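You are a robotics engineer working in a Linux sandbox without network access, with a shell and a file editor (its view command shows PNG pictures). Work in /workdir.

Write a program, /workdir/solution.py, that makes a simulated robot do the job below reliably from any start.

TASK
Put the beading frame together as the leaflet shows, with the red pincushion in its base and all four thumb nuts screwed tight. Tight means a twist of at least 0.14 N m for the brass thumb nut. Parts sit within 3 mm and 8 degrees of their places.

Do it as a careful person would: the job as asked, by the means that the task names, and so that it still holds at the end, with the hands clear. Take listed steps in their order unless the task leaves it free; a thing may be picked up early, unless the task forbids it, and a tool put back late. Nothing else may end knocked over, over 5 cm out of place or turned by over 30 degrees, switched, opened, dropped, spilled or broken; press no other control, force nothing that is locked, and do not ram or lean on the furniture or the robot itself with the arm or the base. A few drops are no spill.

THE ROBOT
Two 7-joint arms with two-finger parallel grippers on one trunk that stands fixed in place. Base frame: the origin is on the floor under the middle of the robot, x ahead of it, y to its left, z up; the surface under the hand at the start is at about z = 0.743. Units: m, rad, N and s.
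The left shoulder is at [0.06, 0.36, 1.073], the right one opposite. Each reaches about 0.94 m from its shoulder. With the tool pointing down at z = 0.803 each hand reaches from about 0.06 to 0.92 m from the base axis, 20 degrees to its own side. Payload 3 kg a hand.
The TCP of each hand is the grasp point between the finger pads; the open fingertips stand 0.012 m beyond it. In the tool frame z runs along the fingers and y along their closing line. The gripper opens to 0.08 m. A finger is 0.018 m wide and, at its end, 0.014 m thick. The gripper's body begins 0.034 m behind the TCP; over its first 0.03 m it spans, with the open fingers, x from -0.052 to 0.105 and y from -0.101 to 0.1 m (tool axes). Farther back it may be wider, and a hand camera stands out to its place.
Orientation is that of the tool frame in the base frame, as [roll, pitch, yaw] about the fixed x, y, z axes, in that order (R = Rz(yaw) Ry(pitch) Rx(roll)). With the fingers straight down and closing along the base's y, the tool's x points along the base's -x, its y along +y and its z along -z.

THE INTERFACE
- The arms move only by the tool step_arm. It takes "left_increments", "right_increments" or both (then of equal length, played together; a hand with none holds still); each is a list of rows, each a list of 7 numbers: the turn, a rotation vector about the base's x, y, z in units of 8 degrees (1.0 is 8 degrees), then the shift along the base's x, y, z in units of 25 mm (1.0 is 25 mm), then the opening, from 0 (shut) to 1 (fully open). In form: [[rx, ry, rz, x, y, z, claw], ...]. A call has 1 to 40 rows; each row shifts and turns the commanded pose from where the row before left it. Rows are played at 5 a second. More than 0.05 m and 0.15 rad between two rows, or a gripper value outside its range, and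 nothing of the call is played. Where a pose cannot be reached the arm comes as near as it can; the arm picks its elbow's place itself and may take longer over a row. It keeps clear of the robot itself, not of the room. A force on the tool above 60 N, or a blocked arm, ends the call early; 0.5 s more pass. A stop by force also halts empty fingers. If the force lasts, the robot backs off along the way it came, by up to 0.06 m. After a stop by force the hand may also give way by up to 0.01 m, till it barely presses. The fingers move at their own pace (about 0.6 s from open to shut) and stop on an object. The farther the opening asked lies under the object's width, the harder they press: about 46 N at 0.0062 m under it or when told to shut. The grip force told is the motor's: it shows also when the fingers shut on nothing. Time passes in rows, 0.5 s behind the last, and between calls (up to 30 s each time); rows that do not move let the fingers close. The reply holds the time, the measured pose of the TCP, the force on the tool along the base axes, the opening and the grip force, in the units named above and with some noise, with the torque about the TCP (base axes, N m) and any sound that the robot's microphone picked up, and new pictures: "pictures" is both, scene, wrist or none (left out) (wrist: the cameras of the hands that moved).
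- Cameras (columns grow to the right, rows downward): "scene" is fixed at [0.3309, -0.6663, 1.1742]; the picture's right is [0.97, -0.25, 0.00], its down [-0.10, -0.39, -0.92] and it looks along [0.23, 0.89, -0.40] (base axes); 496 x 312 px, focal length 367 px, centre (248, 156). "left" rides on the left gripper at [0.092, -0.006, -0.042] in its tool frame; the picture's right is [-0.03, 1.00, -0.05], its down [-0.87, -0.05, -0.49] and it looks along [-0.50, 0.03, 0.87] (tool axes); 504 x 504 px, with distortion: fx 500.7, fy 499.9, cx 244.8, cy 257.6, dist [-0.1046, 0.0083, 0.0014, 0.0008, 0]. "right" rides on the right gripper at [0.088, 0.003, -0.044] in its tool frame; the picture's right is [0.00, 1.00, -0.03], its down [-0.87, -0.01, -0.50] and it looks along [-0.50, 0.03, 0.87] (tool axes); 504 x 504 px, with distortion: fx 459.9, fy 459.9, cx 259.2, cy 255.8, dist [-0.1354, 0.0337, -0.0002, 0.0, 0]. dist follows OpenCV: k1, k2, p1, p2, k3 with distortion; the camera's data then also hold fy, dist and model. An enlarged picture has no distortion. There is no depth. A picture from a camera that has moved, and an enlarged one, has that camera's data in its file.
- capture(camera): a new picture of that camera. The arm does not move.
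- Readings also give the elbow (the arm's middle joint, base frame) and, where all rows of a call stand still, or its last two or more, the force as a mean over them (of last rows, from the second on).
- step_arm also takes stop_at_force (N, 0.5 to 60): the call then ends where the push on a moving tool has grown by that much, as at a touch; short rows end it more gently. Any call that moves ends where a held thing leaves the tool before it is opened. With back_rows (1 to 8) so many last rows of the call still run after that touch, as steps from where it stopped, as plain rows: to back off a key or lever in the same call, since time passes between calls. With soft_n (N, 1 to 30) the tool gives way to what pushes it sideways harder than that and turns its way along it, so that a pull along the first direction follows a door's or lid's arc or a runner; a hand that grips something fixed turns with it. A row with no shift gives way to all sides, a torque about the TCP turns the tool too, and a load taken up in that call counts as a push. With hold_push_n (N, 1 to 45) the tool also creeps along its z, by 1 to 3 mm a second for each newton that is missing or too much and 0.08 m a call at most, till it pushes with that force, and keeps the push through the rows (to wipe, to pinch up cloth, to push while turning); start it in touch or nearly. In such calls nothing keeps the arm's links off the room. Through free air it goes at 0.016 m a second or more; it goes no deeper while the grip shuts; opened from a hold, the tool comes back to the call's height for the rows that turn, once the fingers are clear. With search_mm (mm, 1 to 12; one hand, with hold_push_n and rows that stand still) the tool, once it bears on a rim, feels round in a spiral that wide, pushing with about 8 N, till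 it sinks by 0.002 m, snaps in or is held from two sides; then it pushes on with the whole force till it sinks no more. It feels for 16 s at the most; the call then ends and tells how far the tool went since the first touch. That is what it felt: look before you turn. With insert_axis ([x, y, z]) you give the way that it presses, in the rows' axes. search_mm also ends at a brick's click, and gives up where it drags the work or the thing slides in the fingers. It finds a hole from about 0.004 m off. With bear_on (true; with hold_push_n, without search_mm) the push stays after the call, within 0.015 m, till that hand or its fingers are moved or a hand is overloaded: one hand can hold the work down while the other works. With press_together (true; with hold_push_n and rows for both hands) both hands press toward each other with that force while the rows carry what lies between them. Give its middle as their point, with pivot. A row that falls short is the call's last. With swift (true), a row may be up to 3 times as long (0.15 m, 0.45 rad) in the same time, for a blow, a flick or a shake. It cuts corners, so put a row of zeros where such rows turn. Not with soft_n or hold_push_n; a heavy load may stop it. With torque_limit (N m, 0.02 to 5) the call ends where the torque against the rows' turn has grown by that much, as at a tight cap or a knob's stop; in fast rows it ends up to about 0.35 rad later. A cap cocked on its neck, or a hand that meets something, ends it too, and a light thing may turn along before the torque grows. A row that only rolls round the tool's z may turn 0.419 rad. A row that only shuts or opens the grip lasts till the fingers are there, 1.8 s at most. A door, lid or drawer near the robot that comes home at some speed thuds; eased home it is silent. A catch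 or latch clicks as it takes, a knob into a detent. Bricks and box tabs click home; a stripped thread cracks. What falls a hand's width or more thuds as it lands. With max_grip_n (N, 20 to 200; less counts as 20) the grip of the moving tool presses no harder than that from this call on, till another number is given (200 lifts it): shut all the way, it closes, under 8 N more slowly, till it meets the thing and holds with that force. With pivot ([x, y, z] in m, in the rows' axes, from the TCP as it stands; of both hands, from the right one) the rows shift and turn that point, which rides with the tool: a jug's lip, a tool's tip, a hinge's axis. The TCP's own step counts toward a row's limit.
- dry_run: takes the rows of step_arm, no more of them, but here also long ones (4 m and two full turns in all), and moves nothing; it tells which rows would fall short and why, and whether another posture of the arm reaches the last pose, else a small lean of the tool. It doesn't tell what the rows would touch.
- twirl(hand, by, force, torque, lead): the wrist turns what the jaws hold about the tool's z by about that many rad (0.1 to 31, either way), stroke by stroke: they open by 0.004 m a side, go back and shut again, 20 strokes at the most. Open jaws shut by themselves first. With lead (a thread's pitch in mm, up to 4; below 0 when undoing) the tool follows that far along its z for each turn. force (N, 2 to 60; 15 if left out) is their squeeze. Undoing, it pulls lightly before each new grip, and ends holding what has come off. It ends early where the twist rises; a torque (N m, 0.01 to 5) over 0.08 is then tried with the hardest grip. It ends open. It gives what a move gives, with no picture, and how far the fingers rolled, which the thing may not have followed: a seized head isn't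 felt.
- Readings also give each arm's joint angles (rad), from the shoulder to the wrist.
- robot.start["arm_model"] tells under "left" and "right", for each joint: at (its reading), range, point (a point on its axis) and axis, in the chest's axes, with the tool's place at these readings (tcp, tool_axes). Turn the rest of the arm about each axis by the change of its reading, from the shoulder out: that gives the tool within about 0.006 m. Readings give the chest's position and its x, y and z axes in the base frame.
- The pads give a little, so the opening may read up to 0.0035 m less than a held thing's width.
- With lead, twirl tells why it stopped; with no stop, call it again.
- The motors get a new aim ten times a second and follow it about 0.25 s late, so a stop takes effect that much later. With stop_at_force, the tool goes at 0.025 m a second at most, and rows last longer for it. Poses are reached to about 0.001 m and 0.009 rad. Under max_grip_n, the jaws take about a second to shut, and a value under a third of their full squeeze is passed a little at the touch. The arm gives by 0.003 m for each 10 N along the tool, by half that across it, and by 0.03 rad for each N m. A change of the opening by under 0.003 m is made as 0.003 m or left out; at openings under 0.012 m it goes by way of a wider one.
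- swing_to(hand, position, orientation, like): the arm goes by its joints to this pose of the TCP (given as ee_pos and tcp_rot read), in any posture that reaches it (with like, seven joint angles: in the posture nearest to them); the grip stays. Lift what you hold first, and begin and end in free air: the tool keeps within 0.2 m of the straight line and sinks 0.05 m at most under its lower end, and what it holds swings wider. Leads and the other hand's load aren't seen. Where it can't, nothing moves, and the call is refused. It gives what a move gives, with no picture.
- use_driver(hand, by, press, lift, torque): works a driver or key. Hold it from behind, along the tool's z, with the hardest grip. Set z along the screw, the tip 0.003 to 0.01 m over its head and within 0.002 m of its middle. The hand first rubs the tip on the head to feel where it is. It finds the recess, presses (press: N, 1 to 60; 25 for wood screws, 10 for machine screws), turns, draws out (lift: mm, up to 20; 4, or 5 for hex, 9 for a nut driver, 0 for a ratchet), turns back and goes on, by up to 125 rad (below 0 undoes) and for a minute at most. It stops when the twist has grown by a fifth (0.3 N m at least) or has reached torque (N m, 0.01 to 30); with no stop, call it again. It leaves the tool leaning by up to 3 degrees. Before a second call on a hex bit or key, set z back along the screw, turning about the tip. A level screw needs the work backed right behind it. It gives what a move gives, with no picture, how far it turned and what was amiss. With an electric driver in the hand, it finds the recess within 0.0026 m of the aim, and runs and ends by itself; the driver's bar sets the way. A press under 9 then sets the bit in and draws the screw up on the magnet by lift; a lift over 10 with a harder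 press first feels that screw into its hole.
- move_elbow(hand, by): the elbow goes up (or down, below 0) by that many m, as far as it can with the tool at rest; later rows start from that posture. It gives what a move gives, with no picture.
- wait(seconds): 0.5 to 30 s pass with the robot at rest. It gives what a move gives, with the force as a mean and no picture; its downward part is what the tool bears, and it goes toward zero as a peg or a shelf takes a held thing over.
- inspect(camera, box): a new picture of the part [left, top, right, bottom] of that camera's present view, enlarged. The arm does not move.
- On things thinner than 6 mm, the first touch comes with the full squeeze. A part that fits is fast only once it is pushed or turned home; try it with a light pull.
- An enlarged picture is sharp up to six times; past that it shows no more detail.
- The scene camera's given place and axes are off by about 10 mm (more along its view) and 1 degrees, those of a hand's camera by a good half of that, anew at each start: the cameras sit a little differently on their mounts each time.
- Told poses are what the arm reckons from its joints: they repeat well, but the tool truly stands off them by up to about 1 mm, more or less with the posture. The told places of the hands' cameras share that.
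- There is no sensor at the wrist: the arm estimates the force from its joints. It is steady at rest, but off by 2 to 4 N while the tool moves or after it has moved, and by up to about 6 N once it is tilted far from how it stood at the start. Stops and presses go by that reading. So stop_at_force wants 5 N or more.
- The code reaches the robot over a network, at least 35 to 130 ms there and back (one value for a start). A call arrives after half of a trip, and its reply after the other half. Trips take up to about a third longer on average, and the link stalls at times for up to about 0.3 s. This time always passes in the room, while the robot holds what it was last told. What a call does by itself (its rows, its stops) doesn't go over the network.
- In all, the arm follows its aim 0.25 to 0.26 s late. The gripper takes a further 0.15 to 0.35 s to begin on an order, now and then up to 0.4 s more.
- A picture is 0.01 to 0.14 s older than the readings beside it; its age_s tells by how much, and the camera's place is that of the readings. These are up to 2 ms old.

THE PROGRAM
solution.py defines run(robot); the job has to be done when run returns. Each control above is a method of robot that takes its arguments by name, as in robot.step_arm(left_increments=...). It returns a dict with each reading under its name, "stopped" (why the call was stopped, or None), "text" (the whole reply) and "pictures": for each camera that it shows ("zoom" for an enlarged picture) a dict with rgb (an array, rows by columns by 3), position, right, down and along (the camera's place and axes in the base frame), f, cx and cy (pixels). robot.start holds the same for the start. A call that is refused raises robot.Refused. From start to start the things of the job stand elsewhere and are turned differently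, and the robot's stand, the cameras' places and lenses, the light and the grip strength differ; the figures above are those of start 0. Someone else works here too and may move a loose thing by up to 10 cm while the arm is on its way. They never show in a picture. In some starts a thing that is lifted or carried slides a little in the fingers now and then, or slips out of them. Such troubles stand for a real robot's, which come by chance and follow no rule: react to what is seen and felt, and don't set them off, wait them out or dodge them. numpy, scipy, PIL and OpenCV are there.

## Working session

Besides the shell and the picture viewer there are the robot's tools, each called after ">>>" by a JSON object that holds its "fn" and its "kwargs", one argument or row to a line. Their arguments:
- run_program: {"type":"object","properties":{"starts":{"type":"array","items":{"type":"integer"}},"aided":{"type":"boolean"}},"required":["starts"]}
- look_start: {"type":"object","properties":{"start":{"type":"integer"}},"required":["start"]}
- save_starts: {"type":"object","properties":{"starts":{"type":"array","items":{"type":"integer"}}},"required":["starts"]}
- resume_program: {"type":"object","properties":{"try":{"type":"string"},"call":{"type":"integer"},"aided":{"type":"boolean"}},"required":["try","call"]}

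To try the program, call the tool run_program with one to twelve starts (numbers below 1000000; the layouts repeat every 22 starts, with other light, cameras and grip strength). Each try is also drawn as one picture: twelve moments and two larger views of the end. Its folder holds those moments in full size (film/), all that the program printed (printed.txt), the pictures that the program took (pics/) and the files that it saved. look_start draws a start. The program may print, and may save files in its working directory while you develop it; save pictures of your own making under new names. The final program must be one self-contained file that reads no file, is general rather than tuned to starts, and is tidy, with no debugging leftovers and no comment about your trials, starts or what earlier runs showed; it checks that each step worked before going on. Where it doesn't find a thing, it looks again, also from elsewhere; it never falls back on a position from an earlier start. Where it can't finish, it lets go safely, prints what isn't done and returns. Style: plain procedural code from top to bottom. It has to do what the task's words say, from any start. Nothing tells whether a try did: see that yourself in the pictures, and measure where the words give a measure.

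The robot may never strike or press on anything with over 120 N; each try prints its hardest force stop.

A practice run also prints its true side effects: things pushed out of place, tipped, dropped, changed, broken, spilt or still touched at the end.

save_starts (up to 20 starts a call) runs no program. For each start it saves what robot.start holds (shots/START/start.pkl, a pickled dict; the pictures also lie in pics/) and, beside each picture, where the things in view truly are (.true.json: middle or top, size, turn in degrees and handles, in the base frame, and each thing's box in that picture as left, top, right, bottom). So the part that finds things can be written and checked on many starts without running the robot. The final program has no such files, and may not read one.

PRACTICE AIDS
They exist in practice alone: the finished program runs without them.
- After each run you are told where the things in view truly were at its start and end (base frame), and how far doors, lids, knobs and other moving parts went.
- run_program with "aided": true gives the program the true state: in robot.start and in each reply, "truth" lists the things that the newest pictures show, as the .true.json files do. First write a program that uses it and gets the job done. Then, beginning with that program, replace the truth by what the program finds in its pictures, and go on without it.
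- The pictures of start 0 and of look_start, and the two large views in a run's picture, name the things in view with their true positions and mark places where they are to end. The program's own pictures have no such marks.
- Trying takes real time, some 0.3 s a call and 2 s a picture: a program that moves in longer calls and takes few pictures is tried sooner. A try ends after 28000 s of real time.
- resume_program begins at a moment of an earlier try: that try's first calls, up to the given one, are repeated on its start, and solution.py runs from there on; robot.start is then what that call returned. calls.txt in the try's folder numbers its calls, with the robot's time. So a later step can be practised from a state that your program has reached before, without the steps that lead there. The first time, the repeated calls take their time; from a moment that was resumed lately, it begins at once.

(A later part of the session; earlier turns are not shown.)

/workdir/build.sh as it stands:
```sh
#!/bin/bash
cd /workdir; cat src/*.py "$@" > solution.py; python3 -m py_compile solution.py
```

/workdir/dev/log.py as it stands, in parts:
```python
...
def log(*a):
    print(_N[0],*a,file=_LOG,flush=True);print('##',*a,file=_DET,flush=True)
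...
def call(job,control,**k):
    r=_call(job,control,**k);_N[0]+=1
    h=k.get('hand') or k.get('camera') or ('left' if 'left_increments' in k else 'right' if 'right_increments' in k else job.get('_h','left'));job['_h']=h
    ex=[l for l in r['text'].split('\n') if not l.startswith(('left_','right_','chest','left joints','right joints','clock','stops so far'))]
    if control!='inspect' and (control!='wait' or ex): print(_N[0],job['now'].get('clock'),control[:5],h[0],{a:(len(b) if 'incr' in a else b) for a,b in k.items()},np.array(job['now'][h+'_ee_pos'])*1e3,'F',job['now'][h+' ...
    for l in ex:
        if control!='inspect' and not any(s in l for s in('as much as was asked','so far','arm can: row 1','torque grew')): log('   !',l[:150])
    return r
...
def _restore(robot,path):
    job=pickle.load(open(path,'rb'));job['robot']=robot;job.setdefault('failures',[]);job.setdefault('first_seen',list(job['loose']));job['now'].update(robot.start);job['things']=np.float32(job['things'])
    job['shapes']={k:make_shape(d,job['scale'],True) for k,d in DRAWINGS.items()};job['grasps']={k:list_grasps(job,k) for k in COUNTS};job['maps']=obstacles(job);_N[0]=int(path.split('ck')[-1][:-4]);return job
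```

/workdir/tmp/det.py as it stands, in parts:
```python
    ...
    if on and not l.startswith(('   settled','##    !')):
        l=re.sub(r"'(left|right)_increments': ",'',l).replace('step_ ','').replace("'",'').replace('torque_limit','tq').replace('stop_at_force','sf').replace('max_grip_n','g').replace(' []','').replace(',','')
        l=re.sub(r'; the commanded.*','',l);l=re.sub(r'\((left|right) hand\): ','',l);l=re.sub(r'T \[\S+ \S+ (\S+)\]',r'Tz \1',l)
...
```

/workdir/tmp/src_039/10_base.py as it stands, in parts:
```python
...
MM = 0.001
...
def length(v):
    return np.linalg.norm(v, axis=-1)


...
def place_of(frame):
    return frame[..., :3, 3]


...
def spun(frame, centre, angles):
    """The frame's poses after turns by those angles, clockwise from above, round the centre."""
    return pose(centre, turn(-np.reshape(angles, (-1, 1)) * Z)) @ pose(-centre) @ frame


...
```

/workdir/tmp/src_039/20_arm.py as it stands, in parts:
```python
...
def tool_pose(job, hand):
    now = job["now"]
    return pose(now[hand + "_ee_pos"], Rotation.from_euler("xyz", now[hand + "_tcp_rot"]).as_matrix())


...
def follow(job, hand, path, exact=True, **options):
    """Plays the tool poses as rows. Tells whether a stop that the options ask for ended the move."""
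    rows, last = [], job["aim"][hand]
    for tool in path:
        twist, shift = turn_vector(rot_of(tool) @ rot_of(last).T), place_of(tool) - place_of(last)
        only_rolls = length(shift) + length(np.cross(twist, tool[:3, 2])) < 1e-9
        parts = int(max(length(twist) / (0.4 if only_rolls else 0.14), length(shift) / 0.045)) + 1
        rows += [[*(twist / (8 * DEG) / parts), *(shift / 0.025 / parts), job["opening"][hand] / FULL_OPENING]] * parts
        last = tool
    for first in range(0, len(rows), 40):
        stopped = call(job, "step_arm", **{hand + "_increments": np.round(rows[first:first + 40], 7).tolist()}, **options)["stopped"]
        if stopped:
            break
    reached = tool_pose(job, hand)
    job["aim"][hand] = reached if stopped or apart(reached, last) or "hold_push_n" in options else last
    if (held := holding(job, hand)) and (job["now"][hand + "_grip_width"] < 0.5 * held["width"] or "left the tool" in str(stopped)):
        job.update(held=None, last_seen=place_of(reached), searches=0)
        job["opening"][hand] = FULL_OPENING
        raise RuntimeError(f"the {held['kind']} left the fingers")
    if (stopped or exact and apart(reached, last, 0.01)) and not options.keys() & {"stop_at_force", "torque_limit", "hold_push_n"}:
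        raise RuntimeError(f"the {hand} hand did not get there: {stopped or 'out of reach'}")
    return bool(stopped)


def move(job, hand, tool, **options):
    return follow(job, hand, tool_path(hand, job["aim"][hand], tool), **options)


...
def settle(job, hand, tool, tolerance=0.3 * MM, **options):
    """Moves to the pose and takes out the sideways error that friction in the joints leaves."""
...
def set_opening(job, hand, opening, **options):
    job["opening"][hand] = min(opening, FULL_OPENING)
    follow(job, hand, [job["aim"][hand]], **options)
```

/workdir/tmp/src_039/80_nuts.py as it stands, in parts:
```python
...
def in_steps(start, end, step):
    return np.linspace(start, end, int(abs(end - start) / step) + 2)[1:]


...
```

View /workdir/runs/040_start301/film.png

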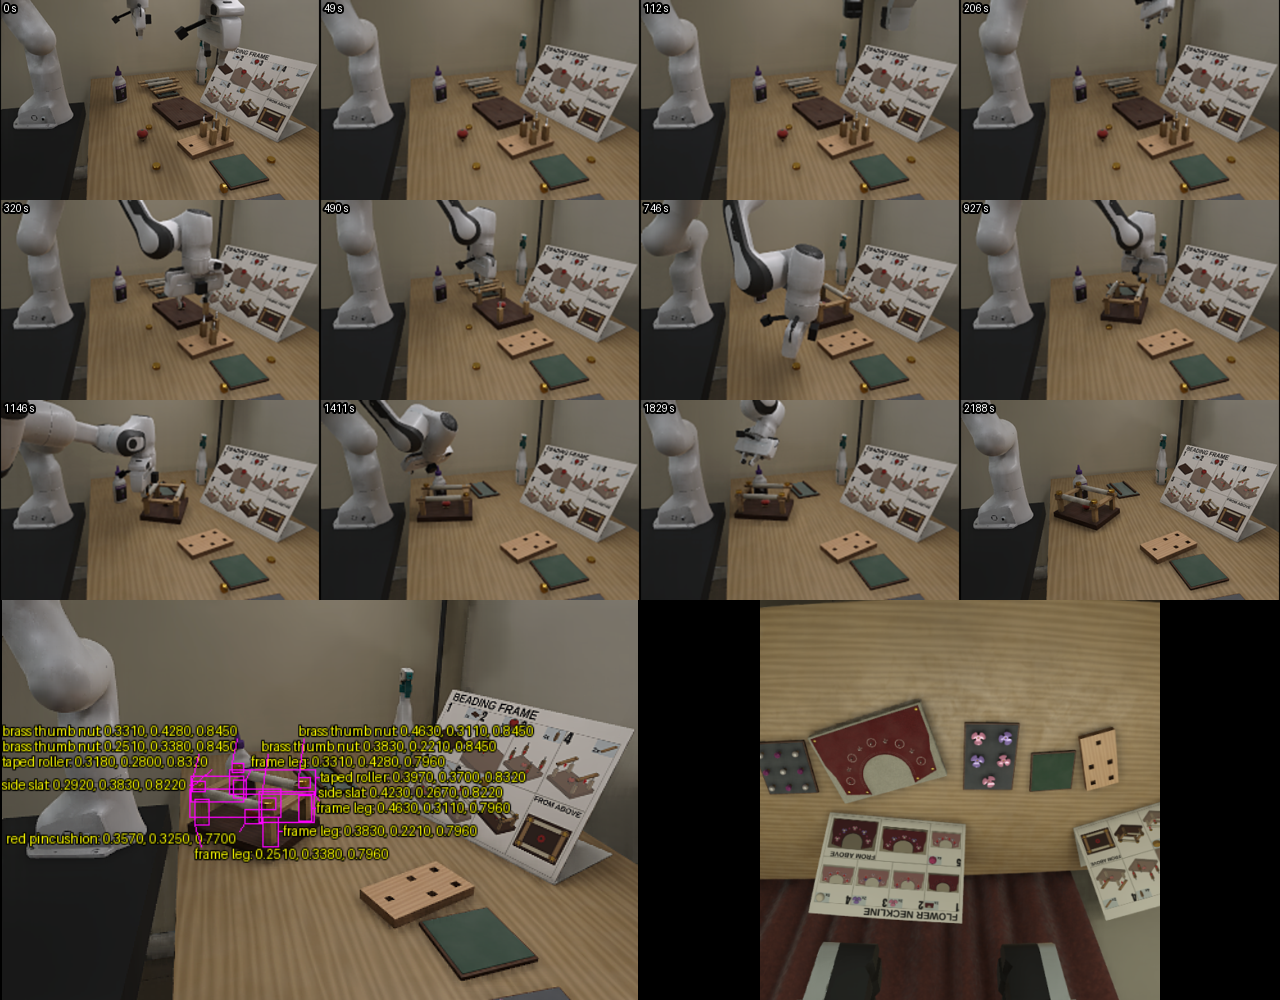

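```bash
cd /workdir && awk '$1>=650 && $1<=690' runs/040_start301/detail.txt | sed "s/'torque_limit'/tl/; s/_increments//" | cut -c1-150; cat dev/n3.py | head -30
```

```text
650 865.4 step_ l {'left': 12} [616.1 391.3 855.3] F [1.1, 0.1, 0.2] T [-0.04, 0.3, -0.15] w 0.0346 []
651 866.2 step_ l {'left': 1} [616.4 391.4 855.7] F [1.1, -0.2, 0.4] T [-0.04, 0.26, -0.12] w 0.0346 []
652 868.0 step_ l {'left': 1, 'max_grip_n': 20} [616.4 391.4 855.7] F [0.9, -0.3, 0.3] T [-0.03, 0.24, -0.13] w 0.0232 []
653 875.5 step_ l {'left': 32, tl: 0.27} [616.  391.2 855. ] F [0.9, -0.4, 0.9] T [-0.11, 0.19, -0.21] w 0.0232 []
654 876.6 step_ l {'left': 1} [616.  391.2 855. ] F [0.8, 0.2, 0.9] T [-0.08, 0.18, -0.21] w 0.0342 []
655 879.6 step_ l {'left': 12} [616.7 391.8 855.6] F [0.2, -0.6, 0.1] T [-0.14, 0.01, -0.26] w 0.0342 []
656 880.4 step_ l {'left': 1} [616.7 391.4 856.6] F [0.9, 0.0, -0.5] T [-0.13, 0.1, -0.31] w 0.0342 []
657 881.8 step_ l {'left': 1, 'max_grip_n': 200} [616.5 391.4 856.6] F [0.6, 0.2, -0.2] T [-0.15, 0.09, -0.31] w 0.0221 []
658 884.9 step_ l {'left': 11, tl: 0.3} [616.7 391.  856.6] F [0.1, 0.6, 6.1] T [-0.08, 0.09, -0.19] w 0.0221 []
659 886.5 step_ l {'left': 1} [616.7 390.9 856.6] F [0.5, -0.1, 0.1] T [-0.02, 0.06, -0.18] w 0.0342 []
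660 887.5 step_ l {'left': 2} [616.4 390.9 855.7] F [0.2, -0.2, 0.2] T [-0.07, -0.03, -0.16] w 0.0342 []
661 889.5 step_ l {'left': 1, 'max_grip_n': 20} [616.4 391.1 855.6] F [0.2, -0.3, 0.5] T [-0.06, -0.05, -0.18] w 0.0232 []
662 898.1 step_ l {'left': 32, tl: 0.27} [616.1 391.  854.8] F [0.8, 0.7, 0.2] T [-0.11, 0.03, -0.06] w 0.0232 []
663 899.2 step_ l {'left': 1} [616.1 391.  854.7] F [0.9, 1.0, 0.1] T [-0.1, 0.05, -0.07] w 0.0344 []
664 902.3 step_ l {'left': 12} [615.9 392.2 855.5] F [-0.1, 0.2, 0.7] T [-0.07, -0.18, -0.22] w 0.0344 []
665 903.2 step_ l {'left': 2} [616.1 391.  857.1] F [1.6, 0.9, -0.1] T [-0.28, 0.09, -0.25] w 0.0344 []
666 904.4 step_ l {'left': 1, 'max_grip_n': 200} [616.2 391.  857.1] F [1.5, 0.9, 0.0] T [-0.27, 0.08, -0.26] w 0.0227 []
667 908.8 step_ l {'left': 11, tl: 0.3} [616.3 391.3 857.1] F [-0.9, 0.5, 6.8] T [-0.12, 0.02, -0.06] w 0.0227 []
668 910.4 step_ l {'left': 1} [616.1 391.3 857.1] F [0.0, 1.0, 1.2] T [-0.13, -0.11, -0.1] w 0.0337 []
669 911.6 step_ l {'left': 3} [616.2 391.1 855.7] F [0.4, 0.5, 0.6] T [-0.14, 0.09, -0.13] w 0.0337 []
670 913.4 step_ l {'left': 1, 'max_grip_n': 20} [616.1 391.2 855.7] F [0.2, 0.4, 0.5] T [-0.14, 0.1, -0.13] w 0.0232 []
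671 916.4 step_ l {'left': 32, tl: 0.27} [616.6 391.5 855.7] F [0.2, 0.4, -0.4] T [-0.16, -0.04, -0.09] w 0.0232 ['stopped in row 9 (left hand): the t
672 917.6 step_ l {'left': 1} [616.6 391.5 855.7] F [0.1, 0.4, -0.5] T [-0.17, -0.04, -0.09] w 0.0342 []
673 920.0 step_ l {'left': 9} [616.6 391.8 855.8] F [1.6, 0.6, 0.4] T [-0.06, 0.25, -0.28] w 0.0342 []
674 921.1 step_ l {'left': 3} [616.3 391.  856.8] F [0.5, 0.7, 0.2] T [-0.13, 0.07, -0.21] w 0.0342 []
675 922.3 step_ l {'left': 1, 'max_grip_n': 200} [616.3 391.  856.8] F [0.5, 0.9, 0.3] T [-0.14, 0.06, -0.21] w 0.0223 []
676 926.7 step_ l {'left': 11, tl: 0.3} [616.8 390.8 856.8] F [1.4, -0.7, 5.5] T [-0.29, -0.11, -0.05] w 0.0223 []
677 928.3 step_ l {'left': 1} [616.8 390.9 856.8] F [0.5, 0.0, -0.1] T [-0.24, -0.06, -0.3] w 0.0344 []
678 929.7 step_ l {'left': 4} [615.9 390.8 857.7] F [0.2, 0.0, -0.3] T [-0.08, 0.1, -0.27] w 0.0344 []
679 930.5 step_ l {'left': 1} [616.4 391.8 856.7] F [-0.2, -1.1, 0.1] T [0.03, 0.0, -0.2] w 0.0344 []
680 931.6 step_ l {'left': 1, 'max_grip_n': 200} [616.5 391.9 856.7] F [-0.3, -1.0, 0.1] T [0.03, 0.01, -0.2] w 0.0221 []
681 934.6 step_ l {'left': 11, tl: 0.3} [617.2 391.6 856.5] F [0.8, -1.1, 1.3] T [0.05, 0.05, -0.02] w 0.0221 ['stopped in row 8 (left hand): the torq
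682 935.7 step_ l {'left': 1} [617.1 391.6 856.5] F [0.9, -1.0, 0.6] T [0.05, 0.06, -0.2] w 0.034 []
683 936.5 step_ l {'left': 1} [615.9 391.8 858. ] F [1.2, -0.7, 1.2] T [-0.02, 0.05, -0.35] w 0.034 []
684 937.7 step_ l {'left': 1, 'max_grip_n': 200} [616.3 391.8 857.6] F [0.4, -0.6, 1.3] T [0.03, 0.07, -0.27] w 0.022 []
685 940.6 step_ l {'left': 11, tl: 0.3} [616.3 392.  857.6] F [-0.8, -0.9, 2.0] T [0.02, -0.09, 0.01] w 0.022 ['stopped in row 7 (left hand): the torq
686 941.8 step_ l {'left': 1} [616.3 392.  857.6] F [-0.5, -1.3, 0.5] T [0.13, -0.12, -0.23] w 0.0338 []
687 942.6 step_ l {'left': 1} [616.5 391.9 856.7] F [0.5, 0.3, -0.2] T [-0.06, -0.08, -0.17] w 0.0338 []
688 943.7 step_ l {'left': 1, 'max_grip_n': 200} [616.  391.1 856.7] F [0.7, 0.3, 0.4] T [-0.08, -0.04, -0.2] w 0.0225 []
689 947.7 step_ l {'left': 11, tl: 0.3} [617.3 390.7 856.6] F [0.6, 0.5, 6.6] T [-0.1, 0.11, 0.06] w 0.0223 []
690 949.3 step_ l {'left': 1} [617.1 390.4 856.6] F [0.3, 0.8, 0.2] T [-0.21, 0.04, -0.25] w 0.0344 []

def run(robot):
    job=_restore(robot,'/workdir/runs/022_start4/ck746.pkl');h='right';job['wall']=(np.array([0,.9,0]),Y)
    job['aim'][h]=tool_pose(job,h)
    seat=[s for s in job['seats'] if s['kind']=='nut' and s['done']][0]
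    def yaw():
        v=look_at(job,h,[part_points(job,seated_part(job,seat),.02)],rot_of(job['aim'][h]),1,nearest=.15)
        p=place_of(seat_frame(job,seat))
        log('yaw',[(t['name'][:5],t['yaw'],round(t['centre'][2],4)) for t in job['now']['truth'] if 'base' in t['name'] or length(p-t['centre'])<.06])
    seated,gap=measure_nut(job,h,seat,rot_of(job['aim'][h]));c=place_of(seated);yaw()
    job['opening'][h]=.0348
    for depth,tilt in((0,0),(5,0),(2.5,0),(-2,0),(0,23),(5,23)):
        R=turn(tilt*DEG*Y)@DOWN;g=pose(-.003*R[:,2],R);g=shifted(g,(-apply(g,finger_points(0.))[:,2].min()-depth*MM)*Z)
        T=[pose(c,rot_of(job['base'])@turn(a*Z))@g for a in(.15,np.pi+.15)];T=min(T,key=lambda t:strain(h,t))
        log('== depth',depth,'tilt',tilt,'strain %.2f'%strain(h,T))
        travel(job,h,raised(h,T,.03))
        if move(job,h,T,stop_at_force=10): log('blocked');continue
        for name,ang,step,grip in(('short',.14,.036,200),('slow',.14,.012,200),('long',.35,.036,200),('fast',.35,.12,200),('light',.35,.12,20)):
            out=[]
            for k in range(4):
                a,t=make_stroke(job,h,T,spun(T,c,in_steps(0,ang,step)),grip,.45);out.append('%.0f'%(t*100))
            log(name,*out)
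        set_opening(job,h,0,max_grip_n=200);log('grip',job['now'][h+'_grip_force'],job['now'][h+'_grip_width']);set_opening(job,h,.0348)
        move(job,h,raised(h,job['aim'][h],.05),exact=False);yaw()
```

```bash
cd /workdir && cat > dev/b0.py <<'E'

def begin(robot,path,h):
    job=_restore(robot,path);job['aim'][h]=tool_pose(job,h);job['opening'][h]=0.0 if job['now'][h+'_grip_width']<.028 else job['now'][h+'_grip_width']
    call(job,'capture',camera='scene')
    return job
def tru(job,h,*a):
    T=job['now']['truth'];p=place_of(tool_pose(job,h))
    log(*a,[(t['name'][:5],t['yaw']) for t in T if 'slat' in t['name'] or ('nut' in t['name'] and length(p-t['centre'])<.04)],'Tz',job['now'][h+'_torque'][2],'Fz',job['now'][h+'_wrist_force'][2],'z %.1f'%(p[2]*1e3),'w',job['now'][h+'_grip_width'],'g',job['now'][h+'_grip_force'],'j7',job['now'][h+'_joint angles'][6],'t',job['now']['clock'])
E
cat > dev/b1.py <<'E'
def run(robot):
    h='left';job=begin(robot,'/workdir/runs/040_start301/ck608.pkl',h)
    T=job['aim'][h];c=place_of(T);tru(job,h)
    for a in np.arange(1,22)*.2:
        follow(job,h,spun(T,c,[a-.1,a]),exact=False);tru(job,h,'%.1f'%a)
    set_opening(job,h,.0344,exact=False);follow(job,h,spun(job['aim'][h],c,-in_steps(0,4.2,.38)),exact=False);settle(job,h,T);set_opening(job,h,0,max_grip_n=20)
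    for a in np.arange(1,9)*.2:
        follow(job,h,spun(T,c,[a-.1,a]),exact=False);tru(job,h,'%.1f'%a)
E
./build.sh dev/log.py dev/b0.py dev/b1.py
```

```text
(no output)
```

>>> {"fn": "resume_program", "kwargs": {
  "try": "040_start301",
  "call": 661,
  "aided": true
}}

```text
start 301: the program crashed; ended at 891 s after 1 calls; force stops 0; side effects: frame nut is still touched; picture: runs/041_start301/film.png
truly, at the start (base frame, m): red pincushion middle [0.398, 0.117, 0.76], turned 44.0 degrees; frame leg middle [0.653, 0.093, 0.791], turned -61.0 degrees; frame leg middle [0.668, 0.043, 0.791], turned 27.0 degrees; frame leg middle [0.603, 0.078, 0.791], turned 103.0 degrees; frame leg middle [0.618, 0.028, 0.791], turned -172.0 degrees; side slat middle [0.572, 0.505, 0.764], turned 105.0 degrees; taped roller middle [0.548, 0.591, 0.77], turned -170.0 degrees; side slat middle [0.557, 0.544, 0.764], turned -70.0 degrees; taped roller middle [0.539, 0.638, 0.77], turned 10.0 degrees; brass thumb nut middle [0.431, 0.196, 0.744], turned 82.0 degrees; brass thumb nut middle [0.768, -0.072, 0.744], turned 96.0 degrees; brass thumb nut middle [0.578, -0.157, 0.75], turned 98.0 degrees; brass thumb nut middle [0.421, -0.032, 0.744], turned 82.0 degrees; glue bottle middle [0.334, 0.475, 0.825], turned 38.0 degrees; leg block middle [0.603, 0.05, 0.747], turned -73.0 degrees; nut board middle [0.649, -0.092, 0.743], turned -84.0 degrees
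truly, at the end (base frame, m): frame leg middle [0.501, 0.357, 0.796], turned 106.0 degrees; frame leg middle [0.666, 0.222, 0.796], turned 16.0 degrees; frame leg middle [0.616, 0.391, 0.796], turned 103.0 degrees; frame leg middle [0.551, 0.188, 0.796], turned -163.0 degrees; side slat middle [0.609, 0.205, 0.822], turned 106.0 degrees; taped roller middle [0.642, 0.307, 0.832], turned 107.0 degrees; side slat middle [0.559, 0.373, 0.822], turned -74.0 degrees; taped roller middle [0.526, 0.273, 0.832], turned -74.0 degrees; brass thumb nut middle [0.431, 0.196, 0.744], turned 82.0 degrees; brass thumb nut middle [0.768, -0.072, 0.744], turned 96.0 degrees; brass thumb nut middle [0.578, -0.157, 0.75], turned 98.0 degrees; brass thumb nut middle [0.616, 0.391, 0.845], turned 39.0 degrees; beading frame base middle [0.583, 0.289, 0.75], turned -74.0 degrees; bar board middle [0.553, 0.566, 0.749], turned -80.0 degrees; leaflet middle [0.856, 0.233, 0.864], turned -68.0 degrees; glue bottle middle [0.334, 0.475, 0.825], turned 38.0 degrees
Traceback (most recent call last):
  File "solution.py", line 2361, in run
    h='left';job=begin(robot,'/workdir/runs/040_start301/ck608.pkl',h)
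                 ~~~~~^^^^^^^^^^^^^^^^^^^^^^^^^^^^^^^^^^^^^^^^^^^^^^^^
  File "solution.py", line 2355, in begin
    call(job,'capture',camera='scene')
    ~~~~^^^^^^^^^^^^^^^^^^^^^^^^^^^^^^
  File "solution.py", line 2314, in call
    if control!='inspect' and (control!='wait' or ex): print(_N[0],job['now'].get('clock'),control[:5],h[0],{a:(len(b) if 'incr' in a else b) for a,b in k.items()},np.array(job['now'][h+'_ee_pos'])*1e3,'F',job['now'][h+'_wrist_force'],'T',job['now'][h+'_torque'],'w',job['now'][h+'_grip_width'],ex,file=_DET,flush=True)
                                                                                                                                                                             ~~~~~~~~~~^^^^^^^^^^^^^
KeyError: 'scene_ee_pos'
```

```bash
cd /workdir && cat $(ls -d runs/* | tail -1)/log.txt | cut -c1-200
```

```text
(no output)
```

```bash
cd /workdir && sed -i "s/    call(job,'capture',camera='scene')/    _call(job,'capture',camera='scene')/" dev/b0.py && cat dev/b0.py && ./build.sh dev/log.py dev/b0.py dev/b1.py && ls runs | tail -3
```

```text
def begin(robot,path,h):
    job=_restore(robot,path);job['aim'][h]=tool_pose(job,h);job['opening'][h]=0.0 if job['now'][h+'_grip_width']<.028 else job['now'][h+'_grip_width']
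    _call(job,'capture',camera='scene')
    return job
def tru(job,h,*a):
    T=job['now']['truth'];p=place_of(tool_pose(job,h))
    log(*a,[(t['name'][:5],t['yaw']) for t in T if 'slat' in t['name'] or ('nut' in t['name'] and length(p-t['centre'])<.04)],'Tz',job['now'][h+'_torque'][2],'Fz',job['now'][h+'_wrist_force'][2],'z %.1f'%(p[2]*1e3),'w',job['now'][h+'_grip_width'],'g',job['now'][h+'_grip_force'],'j7',job['now'][h+'_joint angles'][6],'t',job['now']['clock'])
040_start301
040_start305
041_start301
```

>>> {"fn": "resume_program", "kwargs": {
  "try": "040_start301",
  "call": 661,
  "aided": true
}}

```text
start 301: the program ran to its end; ended at 935 s after 39 calls; force stops 0; side effects: frame nut is still touched; picture: runs/042_start301/film.png
truly, at the start (base frame, m): red pincushion middle [0.398, 0.117, 0.76], turned 44.0 degrees; frame leg middle [0.653, 0.093, 0.791], turned -61.0 degrees; frame leg middle [0.668, 0.043, 0.791], turned 27.0 degrees; frame leg middle [0.603, 0.078, 0.791], turned 103.0 degrees; frame leg middle [0.618, 0.028, 0.791], turned -172.0 degrees; side slat middle [0.572, 0.505, 0.764], turned 105.0 degrees; taped roller middle [0.548, 0.591, 0.77], turned -170.0 degrees; side slat middle [0.557, 0.544, 0.764], turned -70.0 degrees; taped roller middle [0.539, 0.638, 0.77], turned 10.0 degrees; brass thumb nut middle [0.431, 0.196, 0.744], turned 82.0 degrees; brass thumb nut middle [0.768, -0.072, 0.744], turned 96.0 degrees; brass thumb nut middle [0.578, -0.157, 0.75], turned 98.0 degrees; brass thumb nut middle [0.421, -0.032, 0.744], turned 82.0 degrees; glue bottle middle [0.334, 0.475, 0.825], turned 38.0 degrees; leg block middle [0.603, 0.05, 0.747], turned -73.0 degrees; nut board middle [0.649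, -0.092, 0.743], turned -84.0 degrees
truly, at the end (base frame, m): frame leg middle [0.536, 0.479, 0.796], turned 42.0 degrees; frame leg middle [0.486, 0.271, 0.796], turned -48.0 degrees; frame leg middle [0.616, 0.39, 0.796], turned 37.0 degrees; frame leg middle [0.405, 0.361, 0.796], turned 132.0 degrees; side slat middle [0.445, 0.317, 0.822], turned 42.0 degrees; taped roller middle [0.551, 0.331, 0.832], turned 42.0 degrees; side slat middle [0.576, 0.434, 0.822], turned -138.0 degrees; taped roller middle [0.471, 0.421, 0.832], turned -138.0 degrees; brass thumb nut middle [0.431, 0.196, 0.744], turned 82.0 degrees; brass thumb nut middle [0.768, -0.072, 0.744], turned 96.0 degrees; brass thumb nut middle [0.578, -0.157, 0.75], turned 98.0 degrees; brass thumb nut middle [0.617, 0.39, 0.845], turned 67.0 degrees; beading frame base middle [0.51, 0.375, 0.75], turned -138.0 degrees; bar board middle [0.575, 0.605, 0.749], turned -71.0 degrees; leaflet middle [0.856, 0.233, 0.864], turned -68.0 degrees; glue bottle middle [0.334, 0.475, 0.825], turned 38.0 degrees
```

```bash
cd /workdir && cat $(ls -d runs/* | tail -1)/log.txt | cut -c1-200
```

```text
608 [('side ', 106.0), ('side ', -74.0), ('brass', 39.0)] Tz -0.18 Fz 0.5 z 855.3 w 0.0232 g 18.6 j7 1.278 t 889.5
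609 0.2 [('side ', 106.0), ('side ', -74.0), ('brass', 27.0)] Tz -0.33 Fz -0.3 z 855.3 w 0.0232 g 19.0 j7 1.091 t 892.5
610 0.4 [('side ', 106.0), ('side ', -74.0), ('brass', 15.0)] Tz -0.14 Fz 0.5 z 855.2 w 0.0232 g 18.3 j7 0.906 t 893.5
611 0.6 [('side ', 106.0), ('side ', -74.0), ('brass', 4.0)] Tz -0.04 Fz 0.3 z 855.2 w 0.0232 g 18.9 j7 0.716 t 894.4
612 0.8 [('side ', 106.0), ('side ', -74.0), ('brass', -7.0)] Tz -0.08 Fz 0.7 z 855.2 w 0.0232 g 18.8 j7 0.536 t 895.4
613 1.0 [('side ', 106.0), ('side ', -74.0), ('brass', -19.0)] Tz -0.19 Fz 0.9 z 855.1 w 0.0232 g 18.8 j7 0.351 t 896.4
614 1.2 [('side ', 106.0), ('side ', -74.0), ('brass', -30.0)] Tz -0.2 Fz 0.9 z 855.1 w 0.0232 g 18.6 j7 0.164 t 897.4
615 1.4 [('side ', 106.0), ('side ', -74.0), ('brass', -42.0)] Tz 0.01 Fz -0.4 z 855.1 w 0.0232 g 18.7 j7 -0.021 t 898.4
616 1.6 [('side ', 106.0), ('side ', -74.0), ('brass', -53.0)] Tz -0.25 Fz 0.0 z 855.1 w 0.0232 g 19.0 j7 -0.209 t 899.3
617 1.8 [('side ', 106.0), ('side ', -74.0), ('brass', -65.0)] Tz -0.29 Fz 0.2 z 855.0 w 0.0232 g 18.4 j7 -0.393 t 900.3
618 2.0 [('side ', 106.0), ('side ', -74.0), ('brass', -76.0)] Tz -0.19 Fz -1.0 z 855.0 w 0.0232 g 18.7 j7 -0.579 t 901.3
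619 2.2 [('side ', 106.0), ('side ', -74.0), ('brass', -87.0)] Tz -0.2 Fz 0.7 z 855.0 w 0.0232 g 18.4 j7 -0.761 t 902.2
620 2.4 [('side ', 106.0), ('side ', -74.0), ('brass', -99.0)] Tz -0.23 Fz 0.5 z 855.0 w 0.0232 g 18.5 j7 -0.929 t 903.2
621 2.6 [('side ', 106.0), ('side ', -74.0), ('brass', -110.0)] Tz -0.2 Fz 1.1 z 854.9 w 0.0232 g 18.4 j7 -1.112 t 904.2
622 2.8 [('side ', 106.0), ('side ', -74.0), ('brass', -122.0)] Tz -0.2 Fz -0.2 z 854.9 w 0.0232 g 18.8 j7 -1.295 t 905.2
623 3.0 [('side ', 106.0), ('side ', -74.0), ('brass', -133.0)] Tz -0.11 Fz -0.1 z 854.8 w 0.0232 g 18.8 j7 -1.48 t 906.2
624 3.2 [('side ', 106.0), ('side ', -74.0), ('brass', -145.0)] Tz -0.09 Fz 0.6 z 854.8 w 0.0232 g 18.6 j7 -1.66 t 907.1
625 3.4 [('side ', 106.0), ('side ', -74.0), ('brass', -156.0)] Tz -0.15 Fz 0.0 z 854.8 w 0.0232 g 18.3 j7 -1.841 t 908.1
626 3.6 [('side ', 106.0), ('side ', -74.0), ('brass', -168.0)] Tz -0.1 Fz 1.2 z 854.8 w 0.0232 g 18.5 j7 -2.023 t 909.1
627 3.8 [('side ', 106.0), ('side ', -74.0), ('brass', -179.0)] Tz -0.25 Fz 1.5 z 854.9 w 0.0232 g 18.6 j7 -2.199 t 910.1
628 4.0 [('side ', 106.0), ('side ', -74.0), ('brass', 169.0)] Tz -0.26 Fz -0.2 z 854.9 w 0.0232 g 18.9 j7 -2.379 t 911.0
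629 4.2 [('side ', 106.0), ('side ', -74.0), ('brass', 158.0)] Tz -0.27 Fz 0.8 z 854.9 w 0.0232 g 19.1 j7 -2.56 t 912.0
639 0.2 [('side ', 106.0), ('side ', -74.0), ('brass', 146.0)] Tz -0.08 Fz 1.4 z 855.6 w 0.0232 g 17.9 j7 1.073 t 928.4
640 0.4 [('side ', 106.0), ('side ', -74.0), ('brass', 135.0)] Tz -0.09 Fz 0.6 z 855.5 w 0.0232 g 18.5 j7 0.894 t 929.4
641 0.6 [('side ', 98.0), ('side ', -82.0), ('brass', 124.0)] Tz -0.12 Fz -0.2 z 855.5 w 0.0232 g 18.9 j7 0.707 t 930.3
642 0.8 [('side ', 86.0), ('side ', -94.0), ('brass', 112.0)] Tz -0.12 Fz 0.9 z 855.5 w 0.0232 g 18.6 j7 0.52 t 931.3
643 1.0 [('side ', 75.0), ('side ', -105.0), ('brass', 101.0)] Tz 0.02 Fz 0.9 z 855.5 w 0.0232 g 18.0 j7 0.337 t 932.3
644 1.2 [('side ', 65.0), ('side ', -115.0), ('brass', 89.0)] Tz 0.0 Fz -0.5 z 855.5 w 0.0232 g 18.3 j7 0.169 t 933.3
645 1.4 [('side ', 53.0), ('side ', -127.0), ('brass', 78.0)] Tz -0.06 Fz 1.7 z 855.3 w 0.0234 g 19.0 j7 -0.021 t 934.2
646 1.6 [('side ', 42.0), ('side ', -138.0), ('brass', 67.0)] Tz 0.0 Fz 0.1 z 855.4 w 0.0234 g 18.8 j7 -0.202 t 935.2
```

```bash
cd /workdir && cat > dev/b2.py <<'E'
def run(robot):
    h='left';job=begin(robot,'/workdir/runs/040_start301/ck608.pkl',h)
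    T=job['aim'][h];c=place_of(T);tru(job,h)
    def again():
        set_opening(job,h,.0344,exact=False);move(job,h,T,exact=False);settle(job,h,T)
    def series():
      for o in (25,24.5,24.2,23.9,23.6,23.3,23.0):
        again();set_opening(job,h,o*MM,max_grip_n=20);tru(job,h,'o',o)
        follow(job,h,spun(T,c,in_steps(0,.5,.1)),exact=False);tru(job,h,'   ')
    def tw():
      for f in (3,8):
        again();tru(job,h,'f',f)
        call(job,'twirl',hand=h,by=.5,force=f);job['aim'][h]=tool_pose(job,h);tru(job,h,'   ')
    series();tw()
    again();set_opening(job,h,0,max_grip_n=20)
    y0=[t['yaw'] for t in job['now']['truth'] if 'slat' in t['name']][0]
    for a in np.arange(1,22)*.2:
        follow(job,h,spun(T,c,[a-.1,a]),exact=False)
        if abs([t['yaw'] for t in job['now']['truth'] if 'slat' in t['name']][0]-y0)>2: break
    tru(job,h,'down after',a)
    series();tw()
E
./build.sh dev/log.py dev/b0.py dev/b2.py
```

```text
(no output)
```

>>> {"fn": "resume_program", "kwargs": {
  "try": "040_start301",
  "call": 661,
  "aided": true
}}

```text
start 301: the program crashed; ended at 1059 s after 141 calls; force stops 0; side effects: frame nut is still touched; picture: runs/043_start301/film.png
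truly, at the start (base frame, m): red pincushion middle [0.398, 0.117, 0.76], turned 44.0 degrees; frame leg middle [0.653, 0.093, 0.791], turned -61.0 degrees; frame leg middle [0.668, 0.043, 0.791], turned 27.0 degrees; frame leg middle [0.603, 0.078, 0.791], turned 103.0 degrees; frame leg middle [0.618, 0.028, 0.791], turned -172.0 degrees; side slat middle [0.572, 0.505, 0.764], turned 105.0 degrees; taped roller middle [0.548, 0.591, 0.77], turned -170.0 degrees; side slat middle [0.557, 0.544, 0.764], turned -70.0 degrees; taped roller middle [0.539, 0.638, 0.77], turned 10.0 degrees; brass thumb nut middle [0.431, 0.196, 0.744], turned 82.0 degrees; brass thumb nut middle [0.768, -0.072, 0.744], turned 96.0 degrees; brass thumb nut middle [0.578, -0.157, 0.75], turned 98.0 degrees; brass thumb nut middle [0.421, -0.032, 0.744], turned 82.0 degrees; glue bottle middle [0.334, 0.475, 0.825], turned 38.0 degrees; leg block middle [0.603, 0.05, 0.747], turned -73.0 degrees; nut board middle [0.649, -0.092, 0.743], turned -84.0 degrees
truly, at the end (base frame, m): red pincushion middle [0.541, 0.314, 0.77], turned 15.0 degrees; frame leg middle [0.584, 0.217, 0.796], turned -11.0 degrees; frame leg middle [0.616, 0.39, 0.796], turned 73.0 degrees; frame leg middle [0.466, 0.239, 0.796], turned 169.0 degrees; side slat middle [0.526, 0.228, 0.822], turned 79.0 degrees; taped roller middle [0.601, 0.304, 0.832], turned 80.0 degrees; side slat middle [0.558, 0.401, 0.822], turned -101.0 degrees; taped roller middle [0.483, 0.326, 0.832], turned -101.0 degrees; brass thumb nut middle [0.431, 0.196, 0.744], turned 82.0 degrees; brass thumb nut middle [0.768, -0.072, 0.744], turned 96.0 degrees; brass thumb nut middle [0.578, -0.157, 0.75], turned 98.0 degrees; brass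 thumb nut middle [0.616, 0.39, 0.845], turned 103.0 degrees; beading frame base middle [0.541, 0.315, 0.75], turned -101.0 degrees; bar board middle [0.553, 0.566, 0.749], turned -80.0 degrees; leaflet middle [0.856, 0.233, 0.864], turned -68.0 degrees; glue bottle middle [0.334, 0.475, 0.825], turned 38.0 degrees
Traceback (most recent call last):
  File "solution.py", line 2380, in run
    series();tw()
    ~~~~~~^^
  File "solution.py", line 2368, in series
    follow(job,h,spun(T,c,in_steps(0,.5,.1)),exact=False);tru(job,h,'   ')
    ~~~~~~^^^^^^^^^^^^^^^^^^^^^^^^^^^^^^^^^^^^^^^^^^^^^^^
  File "solution.py", line 336, in follow
    raise RuntimeError(f"the {hand} hand did not get there: {stopped or 'out of reach'}")
RuntimeError: the left hand did not get there: stopped in row 6 (left hand): the held thing left the tool; the commanded pose is now the measured one
```

```bash
cd /workdir && cat $(ls -d runs/* | tail -1)/log.txt | sed "s/('side ', [-0-9.]*), ('side/('side/" | cut -c1-200
```

```text
608 [('side ', -74.0), ('brass', 39.0)] Tz -0.18 Fz 0.5 z 855.3 w 0.0232 g 18.6 j7 1.278 t 889.5
612 o 25 [('side ', -74.0), ('brass', 39.0)] Tz -0.16 Fz 0.3 z 855.3 w 0.0254 g 0.0 j7 1.278 t 895.4
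613     [('side ', -74.0), ('brass', 39.0)] Tz -0.32 Fz 0.3 z 855.4 w 0.0254 g 0.0 j7 0.812 t 897.2
617 o 24.5 [('side ', -74.0), ('brass', 39.0)] Tz -0.26 Fz 0.2 z 855.2 w 0.0252 g 0.1 j7 1.269 t 901.9
618     [('side ', -74.0), ('brass', 39.0)] Tz -0.06 Fz -0.4 z 855.5 w 0.0252 g 0.1 j7 0.808 t 903.7
622 o 24.2 [('side ', -74.0), ('brass', 39.0)] Tz -0.07 Fz 0.1 z 855.5 w 0.0254 g 0.0 j7 1.265 t 908.6
623     [('side ', -74.0), ('brass', 39.0)] Tz -0.3 Fz 0.6 z 854.9 w 0.0254 g 0.0 j7 0.805 t 910.4
630 o 23.9 [('side ', -74.0), ('brass', 39.0)] Tz -0.19 Fz 0.6 z 855.1 w 0.0254 g 0.1 j7 1.278 t 918.0
631     [('side ', -74.0), ('brass', 39.0)] Tz -0.26 Fz 0.5 z 855.6 w 0.0254 g 0.0 j7 0.819 t 919.8
640 o 23.6 [('side ', -74.0), ('brass', 39.0)] Tz -0.17 Fz 1.3 z 854.8 w 0.0238 g 1.1 j7 1.278 t 928.5
641     [('side ', -74.0), ('brass', 14.0)] Tz -0.14 Fz -1.2 z 855.3 w 0.0238 g 1.0 j7 0.813 t 930.3
647 o 23.3 [('side ', -74.0), ('brass', 14.0)] Tz -0.17 Fz 0.9 z 855.2 w 0.0236 g 5.4 j7 1.274 t 937.2
648     [('side ', -74.0), ('brass', -14.0)] Tz -0.14 Fz 0.7 z 855.2 w 0.0236 g 5.9 j7 0.813 t 939.0
657 o 23.0 [('side ', -74.0), ('brass', -14.0)] Tz -0.24 Fz 0.5 z 855.2 w 0.0256 g 0.0 j7 1.26 t 947.8
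658     [('side ', -74.0), ('brass', -42.0)] Tz -0.19 Fz -0.1 z 855.2 w 0.0236 g 17.9 j7 0.817 t 949.6
666 f 3 [('side ', -74.0), ('brass', -42.0)] Tz -0.09 Fz 2.0 z 855.4 w 0.0346 g 0.1 j7 1.274 t 957.0
667    ! fingers rolled: 0.506
667    ! strokes: 1
667     [('side ', -74.0), ('brass', -71.0)] Tz -0.19 Fz -0.1 z 855.5 w 0.0362 g 0.1 j7 0.789 t 963.5
672 f 8 [('side ', -74.0), ('brass', -71.0)] Tz -0.07 Fz 0.6 z 855.6 w 0.0362 g 0.1 j7 1.253 t 968.2
673    ! fingers rolled: 0.506
673    ! strokes: 1
673     [('side ', -74.0), ('brass', -99.0)] Tz -0.05 Fz 0.6 z 855.6 w 0.0362 g 0.0 j7 0.78 t 974.3
692 down after 2.6 [('side ', -87.0), ('brass', 118.0)] Tz -0.2 Fz 0.5 z 855.5 w 0.0232 g 18.0 j7 -1.155 t 993.9
697 o 25 [('side ', -87.0), ('brass', 119.0)] Tz -0.04 Fz 0.2 z 855.0 w 0.0252 g 0.3 j7 1.229 t 1003.5
698     [('side ', -87.0), ('brass', 119.0)] Tz -0.14 Fz 1.1 z 855.1 w 0.0252 g 0.2 j7 0.766 t 1005.2
707 o 24.5 [('side ', -87.0), ('brass', 119.0)] Tz -0.09 Fz 1.1 z 855.5 w 0.0252 g 0.1 j7 1.222 t 1014.0
708     [('side ', -87.0), ('brass', 119.0)] Tz -0.11 Fz 0.8 z 855.5 w 0.0252 g 0.1 j7 0.757 t 1015.8
717 o 24.2 [('side ', -87.0), ('brass', 119.0)] Tz -0.14 Fz -0.1 z 855.6 w 0.0254 g 0.0 j7 1.227 t 1024.6
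718     [('side ', -87.0), ('brass', 119.0)] Tz -0.08 Fz 0.5 z 854.8 w 0.0254 g 0.3 j7 0.75 t 1026.4
727 o 23.9 [('side ', -87.0), ('brass', 119.0)] Tz -0.25 Fz 0.2 z 855.3 w 0.0254 g 0.3 j7 1.23 t 1035.1
728     [('side ', -87.0), ('brass', 120.0)] Tz -0.2 Fz 1.1 z 855.1 w 0.0254 g 0.5 j7 0.77 t 1036.9
737 o 23.6 [('side ', -87.0), ('brass', 120.0)] Tz -0.17 Fz 0.5 z 855.3 w 0.0254 g 0.0 j7 1.213 t 1045.9
738     [('side ', -87.0), ('brass', 120.0)] Tz -0.1 Fz 1.2 z 855.2 w 0.0254 g 0.1 j7 0.77 t 1047.7
747 o 23.3 [('side ', -87.0), ('brass', 120.0)] Tz -0.32 Fz 1.6 z 854.3 w 0.0238 g 9.3 j7 1.23 t 1057.3
748    ! stopped in row 6 (left hand): the held thing left the tool; the commanded pose is now the measured one
```

```bash
cd /workdir && cat > dev/b3.py <<'E'
def run(robot):
    h='left';job=begin(robot,'/workdir/runs/040_start301/ck608.pkl',h)
    T=job['aim'][h];c=place_of(T);tru(job,h)
    def again(a=0):
        set_opening(job,h,.0344,exact=False);move(job,h,spun(T,c,a)[0],exact=False);settle(job,h,spun(T,c,a)[0],.7*MM)
    def tw(a,by,f,**k):
        again(a);tru(job,h,'from',a,'by',by,'f',f,k)
        call(job,'twirl',hand=h,by=by,force=f,**k);job['aim'][h]=tool_pose(job,h);tru(job,h,'   ',(place_of(job['aim'][h])-c)*1e3)
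    tw(0,1.5,4);tw(2.7,1.5,4);tw(3.8,.4,4)
    for f in (2,4,6,9,12): tw(0,1.0,f)
    tw(0,2.2,4);tw(0,3,4);tw(0,1.0,4,lead=1.0)
E
./build.sh dev/log.py dev/b0.py dev/b3.py
```

```text
(no output)
```

>>> {"fn": "resume_program", "kwargs": {
  "try": "040_start301",
  "call": 661,
  "aided": true
}}

```text
start 301: the program ran to its end; ended at 1151 s after 47 calls; force stops 0; side effects: the hand isn't clear of frame roller; picture: runs/044_start301/film.png
truly, at the start (base frame, m): red pincushion middle [0.398, 0.117, 0.76], turned 44.0 degrees; frame leg middle [0.653, 0.093, 0.791], turned -61.0 degrees; frame leg middle [0.668, 0.043, 0.791], turned 27.0 degrees; frame leg middle [0.603, 0.078, 0.791], turned 103.0 degrees; frame leg middle [0.618, 0.028, 0.791], turned -172.0 degrees; side slat middle [0.572, 0.505, 0.764], turned 105.0 degrees; taped roller middle [0.548, 0.591, 0.77], turned -170.0 degrees; side slat middle [0.557, 0.544, 0.764], turned -70.0 degrees; taped roller middle [0.539, 0.638, 0.77], turned 10.0 degrees; brass thumb nut middle [0.431, 0.196, 0.744], turned 82.0 degrees; brass thumb nut middle [0.768, -0.072, 0.744], turned 96.0 degrees; brass thumb nut middle [0.578, -0.157, 0.75], turned 98.0 degrees; brass thumb nut middle [0.421, -0.032, 0.744], turned 82.0 degrees; glue bottle middle [0.334, 0.475, 0.825], turned 38.0 degrees; leg block middle [0.603, 0.05, 0.747], turned -73.0 degrees; nut board middle [0.649, -0.092, 0.743], turned -84.0 degrees
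truly, at the end (base frame, m): red pincushion middle [0.607, 0.495, 0.77], turned -116.0 degrees; frame leg middle [0.709, 0.461, 0.796], turned -52.0 degrees; frame leg middle [0.506, 0.526, 0.796], turned -142.0 degrees; frame leg middle [0.614, 0.388, 0.796], turned -50.0 degrees; frame leg middle [0.6, 0.601, 0.796], turned 38.0 degrees; side slat middle [0.552, 0.564, 0.822], turned -52.0 degrees; taped roller middle [0.561, 0.457, 0.832], turned -52.0 degrees; side slat middle [0.662, 0.425, 0.822], turned 127.0 degrees; taped roller middle [0.654, 0.531, 0.832], turned 128.0 degrees; brass thumb nut middle [0.431, 0.196, 0.744], turned 82.0 degrees; brass thumb nut middle [0.768, -0.072, 0.744], turned 96.0 degrees; brass thumb nut middle [0.578, -0.157, 0.75], turned 98.0 degrees; brass thumb nut middle [0.614, 0.388, 0.845], turned -20.0 degrees; beading frame base middle [0.607, 0.494, 0.75], turned 128.0 degrees; leaflet middle [0.856, 0.233, 0.864], turned -68.0 degrees; bar board middle [0.654, 0.662, 0.749], turned -52.0 degrees
```

```bash
cd /workdir && cat $(ls -d runs/* | tail -1)/log.txt | sed "s/('side ', [-0-9.]*), ('side/('side/" | cut -c1-200
```

```text
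608 [('side ', -74.0), ('brass', 39.0)] Tz -0.18 Fz 0.5 z 855.3 w 0.0232 g 18.6 j7 1.278 t 889.5
611 from 0 by 1.5 f 4 {} [('side ', -74.0), ('brass', 39.0)] Tz -0.18 Fz 0.4 z 855.3 w 0.0344 g 0.1 j7 1.278 t 894.3
612    ! fingers rolled: 1.501
612    ! strokes: 2
612     [-0.2  0.2 -0.3] [('side ', -74.0), ('brass', -47.0)] Tz -0.23 Fz -1.0 z 855.0 w 0.0364 g 0.0 j7 -0.145 t 902.1
615 from 2.7 by 1.5 f 4 {} [('side ', -74.0), ('brass', -47.0)] Tz -0.1 Fz 0.4 z 855.2 w 0.0333 g 0.1 j7 -1.257 t 907.2
616    ! fingers rolled: 1.501
616    ! strokes: 2
616     [-0.2 -0.2 -0.2] [('side ', -74.0), ('brass', -134.0)] Tz -0.17 Fz 0.2 z 855.1 w 0.0362 g 0.0 j7 -2.641 t 915.0
619 from 3.8 by 0.4 f 4 {} [('side ', -74.0), ('brass', -134.0)] Tz -0.32 Fz 0.8 z 855.7 w 0.0362 g 0.1 j7 -2.281 t 917.9
620    ! fingers rolled: 0.401
620    ! strokes: 1
620     [0.3 0.8 0.4] [('side ', -74.0), ('brass', -156.0)] Tz -0.32 Fz 0.0 z 855.7 w 0.0364 g 0.1 j7 -2.646 t 924.3
624 from 0 by 1.0 f 2 {} [('side ', -74.0), ('brass', -156.0)] Tz -0.14 Fz 0.4 z 855.2 w 0.0333 g 0.1 j7 1.203 t 935.5
625    ! fingers rolled: 0.995
625    ! strokes: 1
625     [-0.2 -0.1 -0.3] [('side ', -74.0), ('brass', 148.0)] Tz -0.09 Fz 0.6 z 855.0 w 0.0364 g 0.1 j7 0.274 t 942.2
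628 from 0 by 1.0 f 4 {} [('side ', -74.0), ('brass', 148.0)] Tz -0.3 Fz 0.3 z 855.0 w 0.0333 g 0.1 j7 1.196 t 947.0
629    ! fingers rolled: 0.995
629    ! strokes: 3
629     [-0.4  0.2 -0.1] [('side ', -108.0), ('brass', 98.0)] Tz -0.17 Fz 1.0 z 855.2 w 0.0362 g 0.1 j7 0.307 t 967.9
632 from 0 by 1.0 f 6 {} [('side ', -108.0), ('brass', 98.0)] Tz -0.16 Fz 0.4 z 855.0 w 0.0362 g 0.2 j7 1.19 t 971.9
633    ! fingers rolled: 0.995
633    ! strokes: 3
633     [-0.5  0.6 -0.1] [('side ', -150.0), ('brass', 60.0)] Tz -0.13 Fz -0.3 z 855.2 w 0.0362 g 0.0 j7 0.302 t 993.7
636 from 0 by 1.0 f 9 {} [('side ', -150.0), ('brass', 60.0)] Tz -0.11 Fz 0.8 z 855.6 w 0.0331 g 0.2 j7 1.182 t 998.1
637    ! fingers rolled: 0.995
637    ! strokes: 3
637     [-0.1  0.3 -0.2] [('side ', 162.0), ('brass', 9.0)] Tz -0.11 Fz -0.1 z 855.1 w 0.0362 g 0.0 j7 0.632 t 1020.3
641 from 0 by 1.0 f 12 {} [('side ', 162.0), ('brass', 9.0)] Tz -0.24 Fz 1.3 z 855.0 w 0.0331 g 0.1 j7 1.18 t 1024.9
642    ! fingers rolled: 0.995
642    ! strokes: 4
642     [-0.9  0.4  0.1] [('side ', 128.0), ('brass', -20.0)] Tz -0.1 Fz 0.3 z 855.4 w 0.0371 g 0.1 j7 1.157 t 1055.4
645 from 0 by 2.2 f 4 {} [('side ', 128.0), ('brass', -20.0)] Tz -0.12 Fz 0.1 z 855.2 w 0.034 g 0.1 j7 1.178 t 1058.2
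646    ! fingers rolled: 0.681
646    ! strokes: 4
646    ! stopped: it turns too hard, or the strokes slip, at about 0.36 N m
646     [-0.6 -0.7 -0.2] [('side ', 128.0), ('brass', -25.0)] Tz -0.22 Fz 0.3 z 855.1 w 0.0365 g 0.0 j7 0.946 t 1087.2
649 from 0 by 3 f 4 {} [('side ', 128.0), ('brass', -25.0)] Tz -0.02 Fz 0.3 z 855.2 w 0.0335 g 0.0 j7 1.18 t 1090.5
650    ! fingers rolled: 0.681
650    ! strokes: 4
650    ! stopped: it turns too hard, or the strokes slip, at about 0.40 N m
650     [-0.8 -0.2 -0.4] [('side ', 127.0), ('brass', -26.0)] Tz -0.08 Fz 0.0 z 854.9 w 0.0365 g 0.1 j7 0.948 t 1118.8
653 from 0 by 1.0 f 4 {'lead': 1.0} [('side ', 127.0), ('brass', -26.0)] Tz -0.11 Fz 0.4 z 855.0 w 0.0335 g 0.0 j7 1.18 t 1122.1
654    ! fingers rolled: 0.995
654    ! strokes: 4
654     [ 0.  -0.6 -0.1] [('side ', 127.0), ('brass', -20.0)] Tz -0.09 Fz 0.2 z 855.2 w 0.0365 g 0.0 j7 0.878 t 1151.1
```

```bash
cd /workdir && cat > dev/b4.py <<'E'
def run(robot):
    h='left';job=begin(robot,'/workdir/runs/040_start301/ck608.pkl',h)
    T=job['aim'][h];c=place_of(T);tru(job,h)
    def again(a=0):
        set_opening(job,h,.0344,exact=False);move(job,h,spun(T,c,a)[0],exact=False);settle(job,h,spun(T,c,a)[0],.7*MM)
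    def tw(a,by,f,**k):
        if a is not None: again(a)
        j=job['now'][h+'_joint angles'][6];t=job['now']['clock']
        call(job,'twirl',hand=h,by=by,force=f,**k);job['aim'][h]=tool_pose(job,h);tru(job,h,a,by,f,k,'dj %.2f dt %.1f'%(j-job['now'][h+'_joint angles'][6],job['now']['clock']-t))
    tw(0,1.4,5,torque=.05);tw(None,1.4,5,torque=.05);tw(None,1.4,5,torque=.05)
    tw(0,1.4,5,torque=.05)
    tw(0,1.0,5,torque=.05);tw(0,1.0,5,torque=.02);tw(0,1.0,5,torque=.08);tw(0,1.0,5,torque=.05,lead=1.0)
E
./build.sh dev/log.py dev/b0.py dev/b4.py
```

```text
(no output)
```

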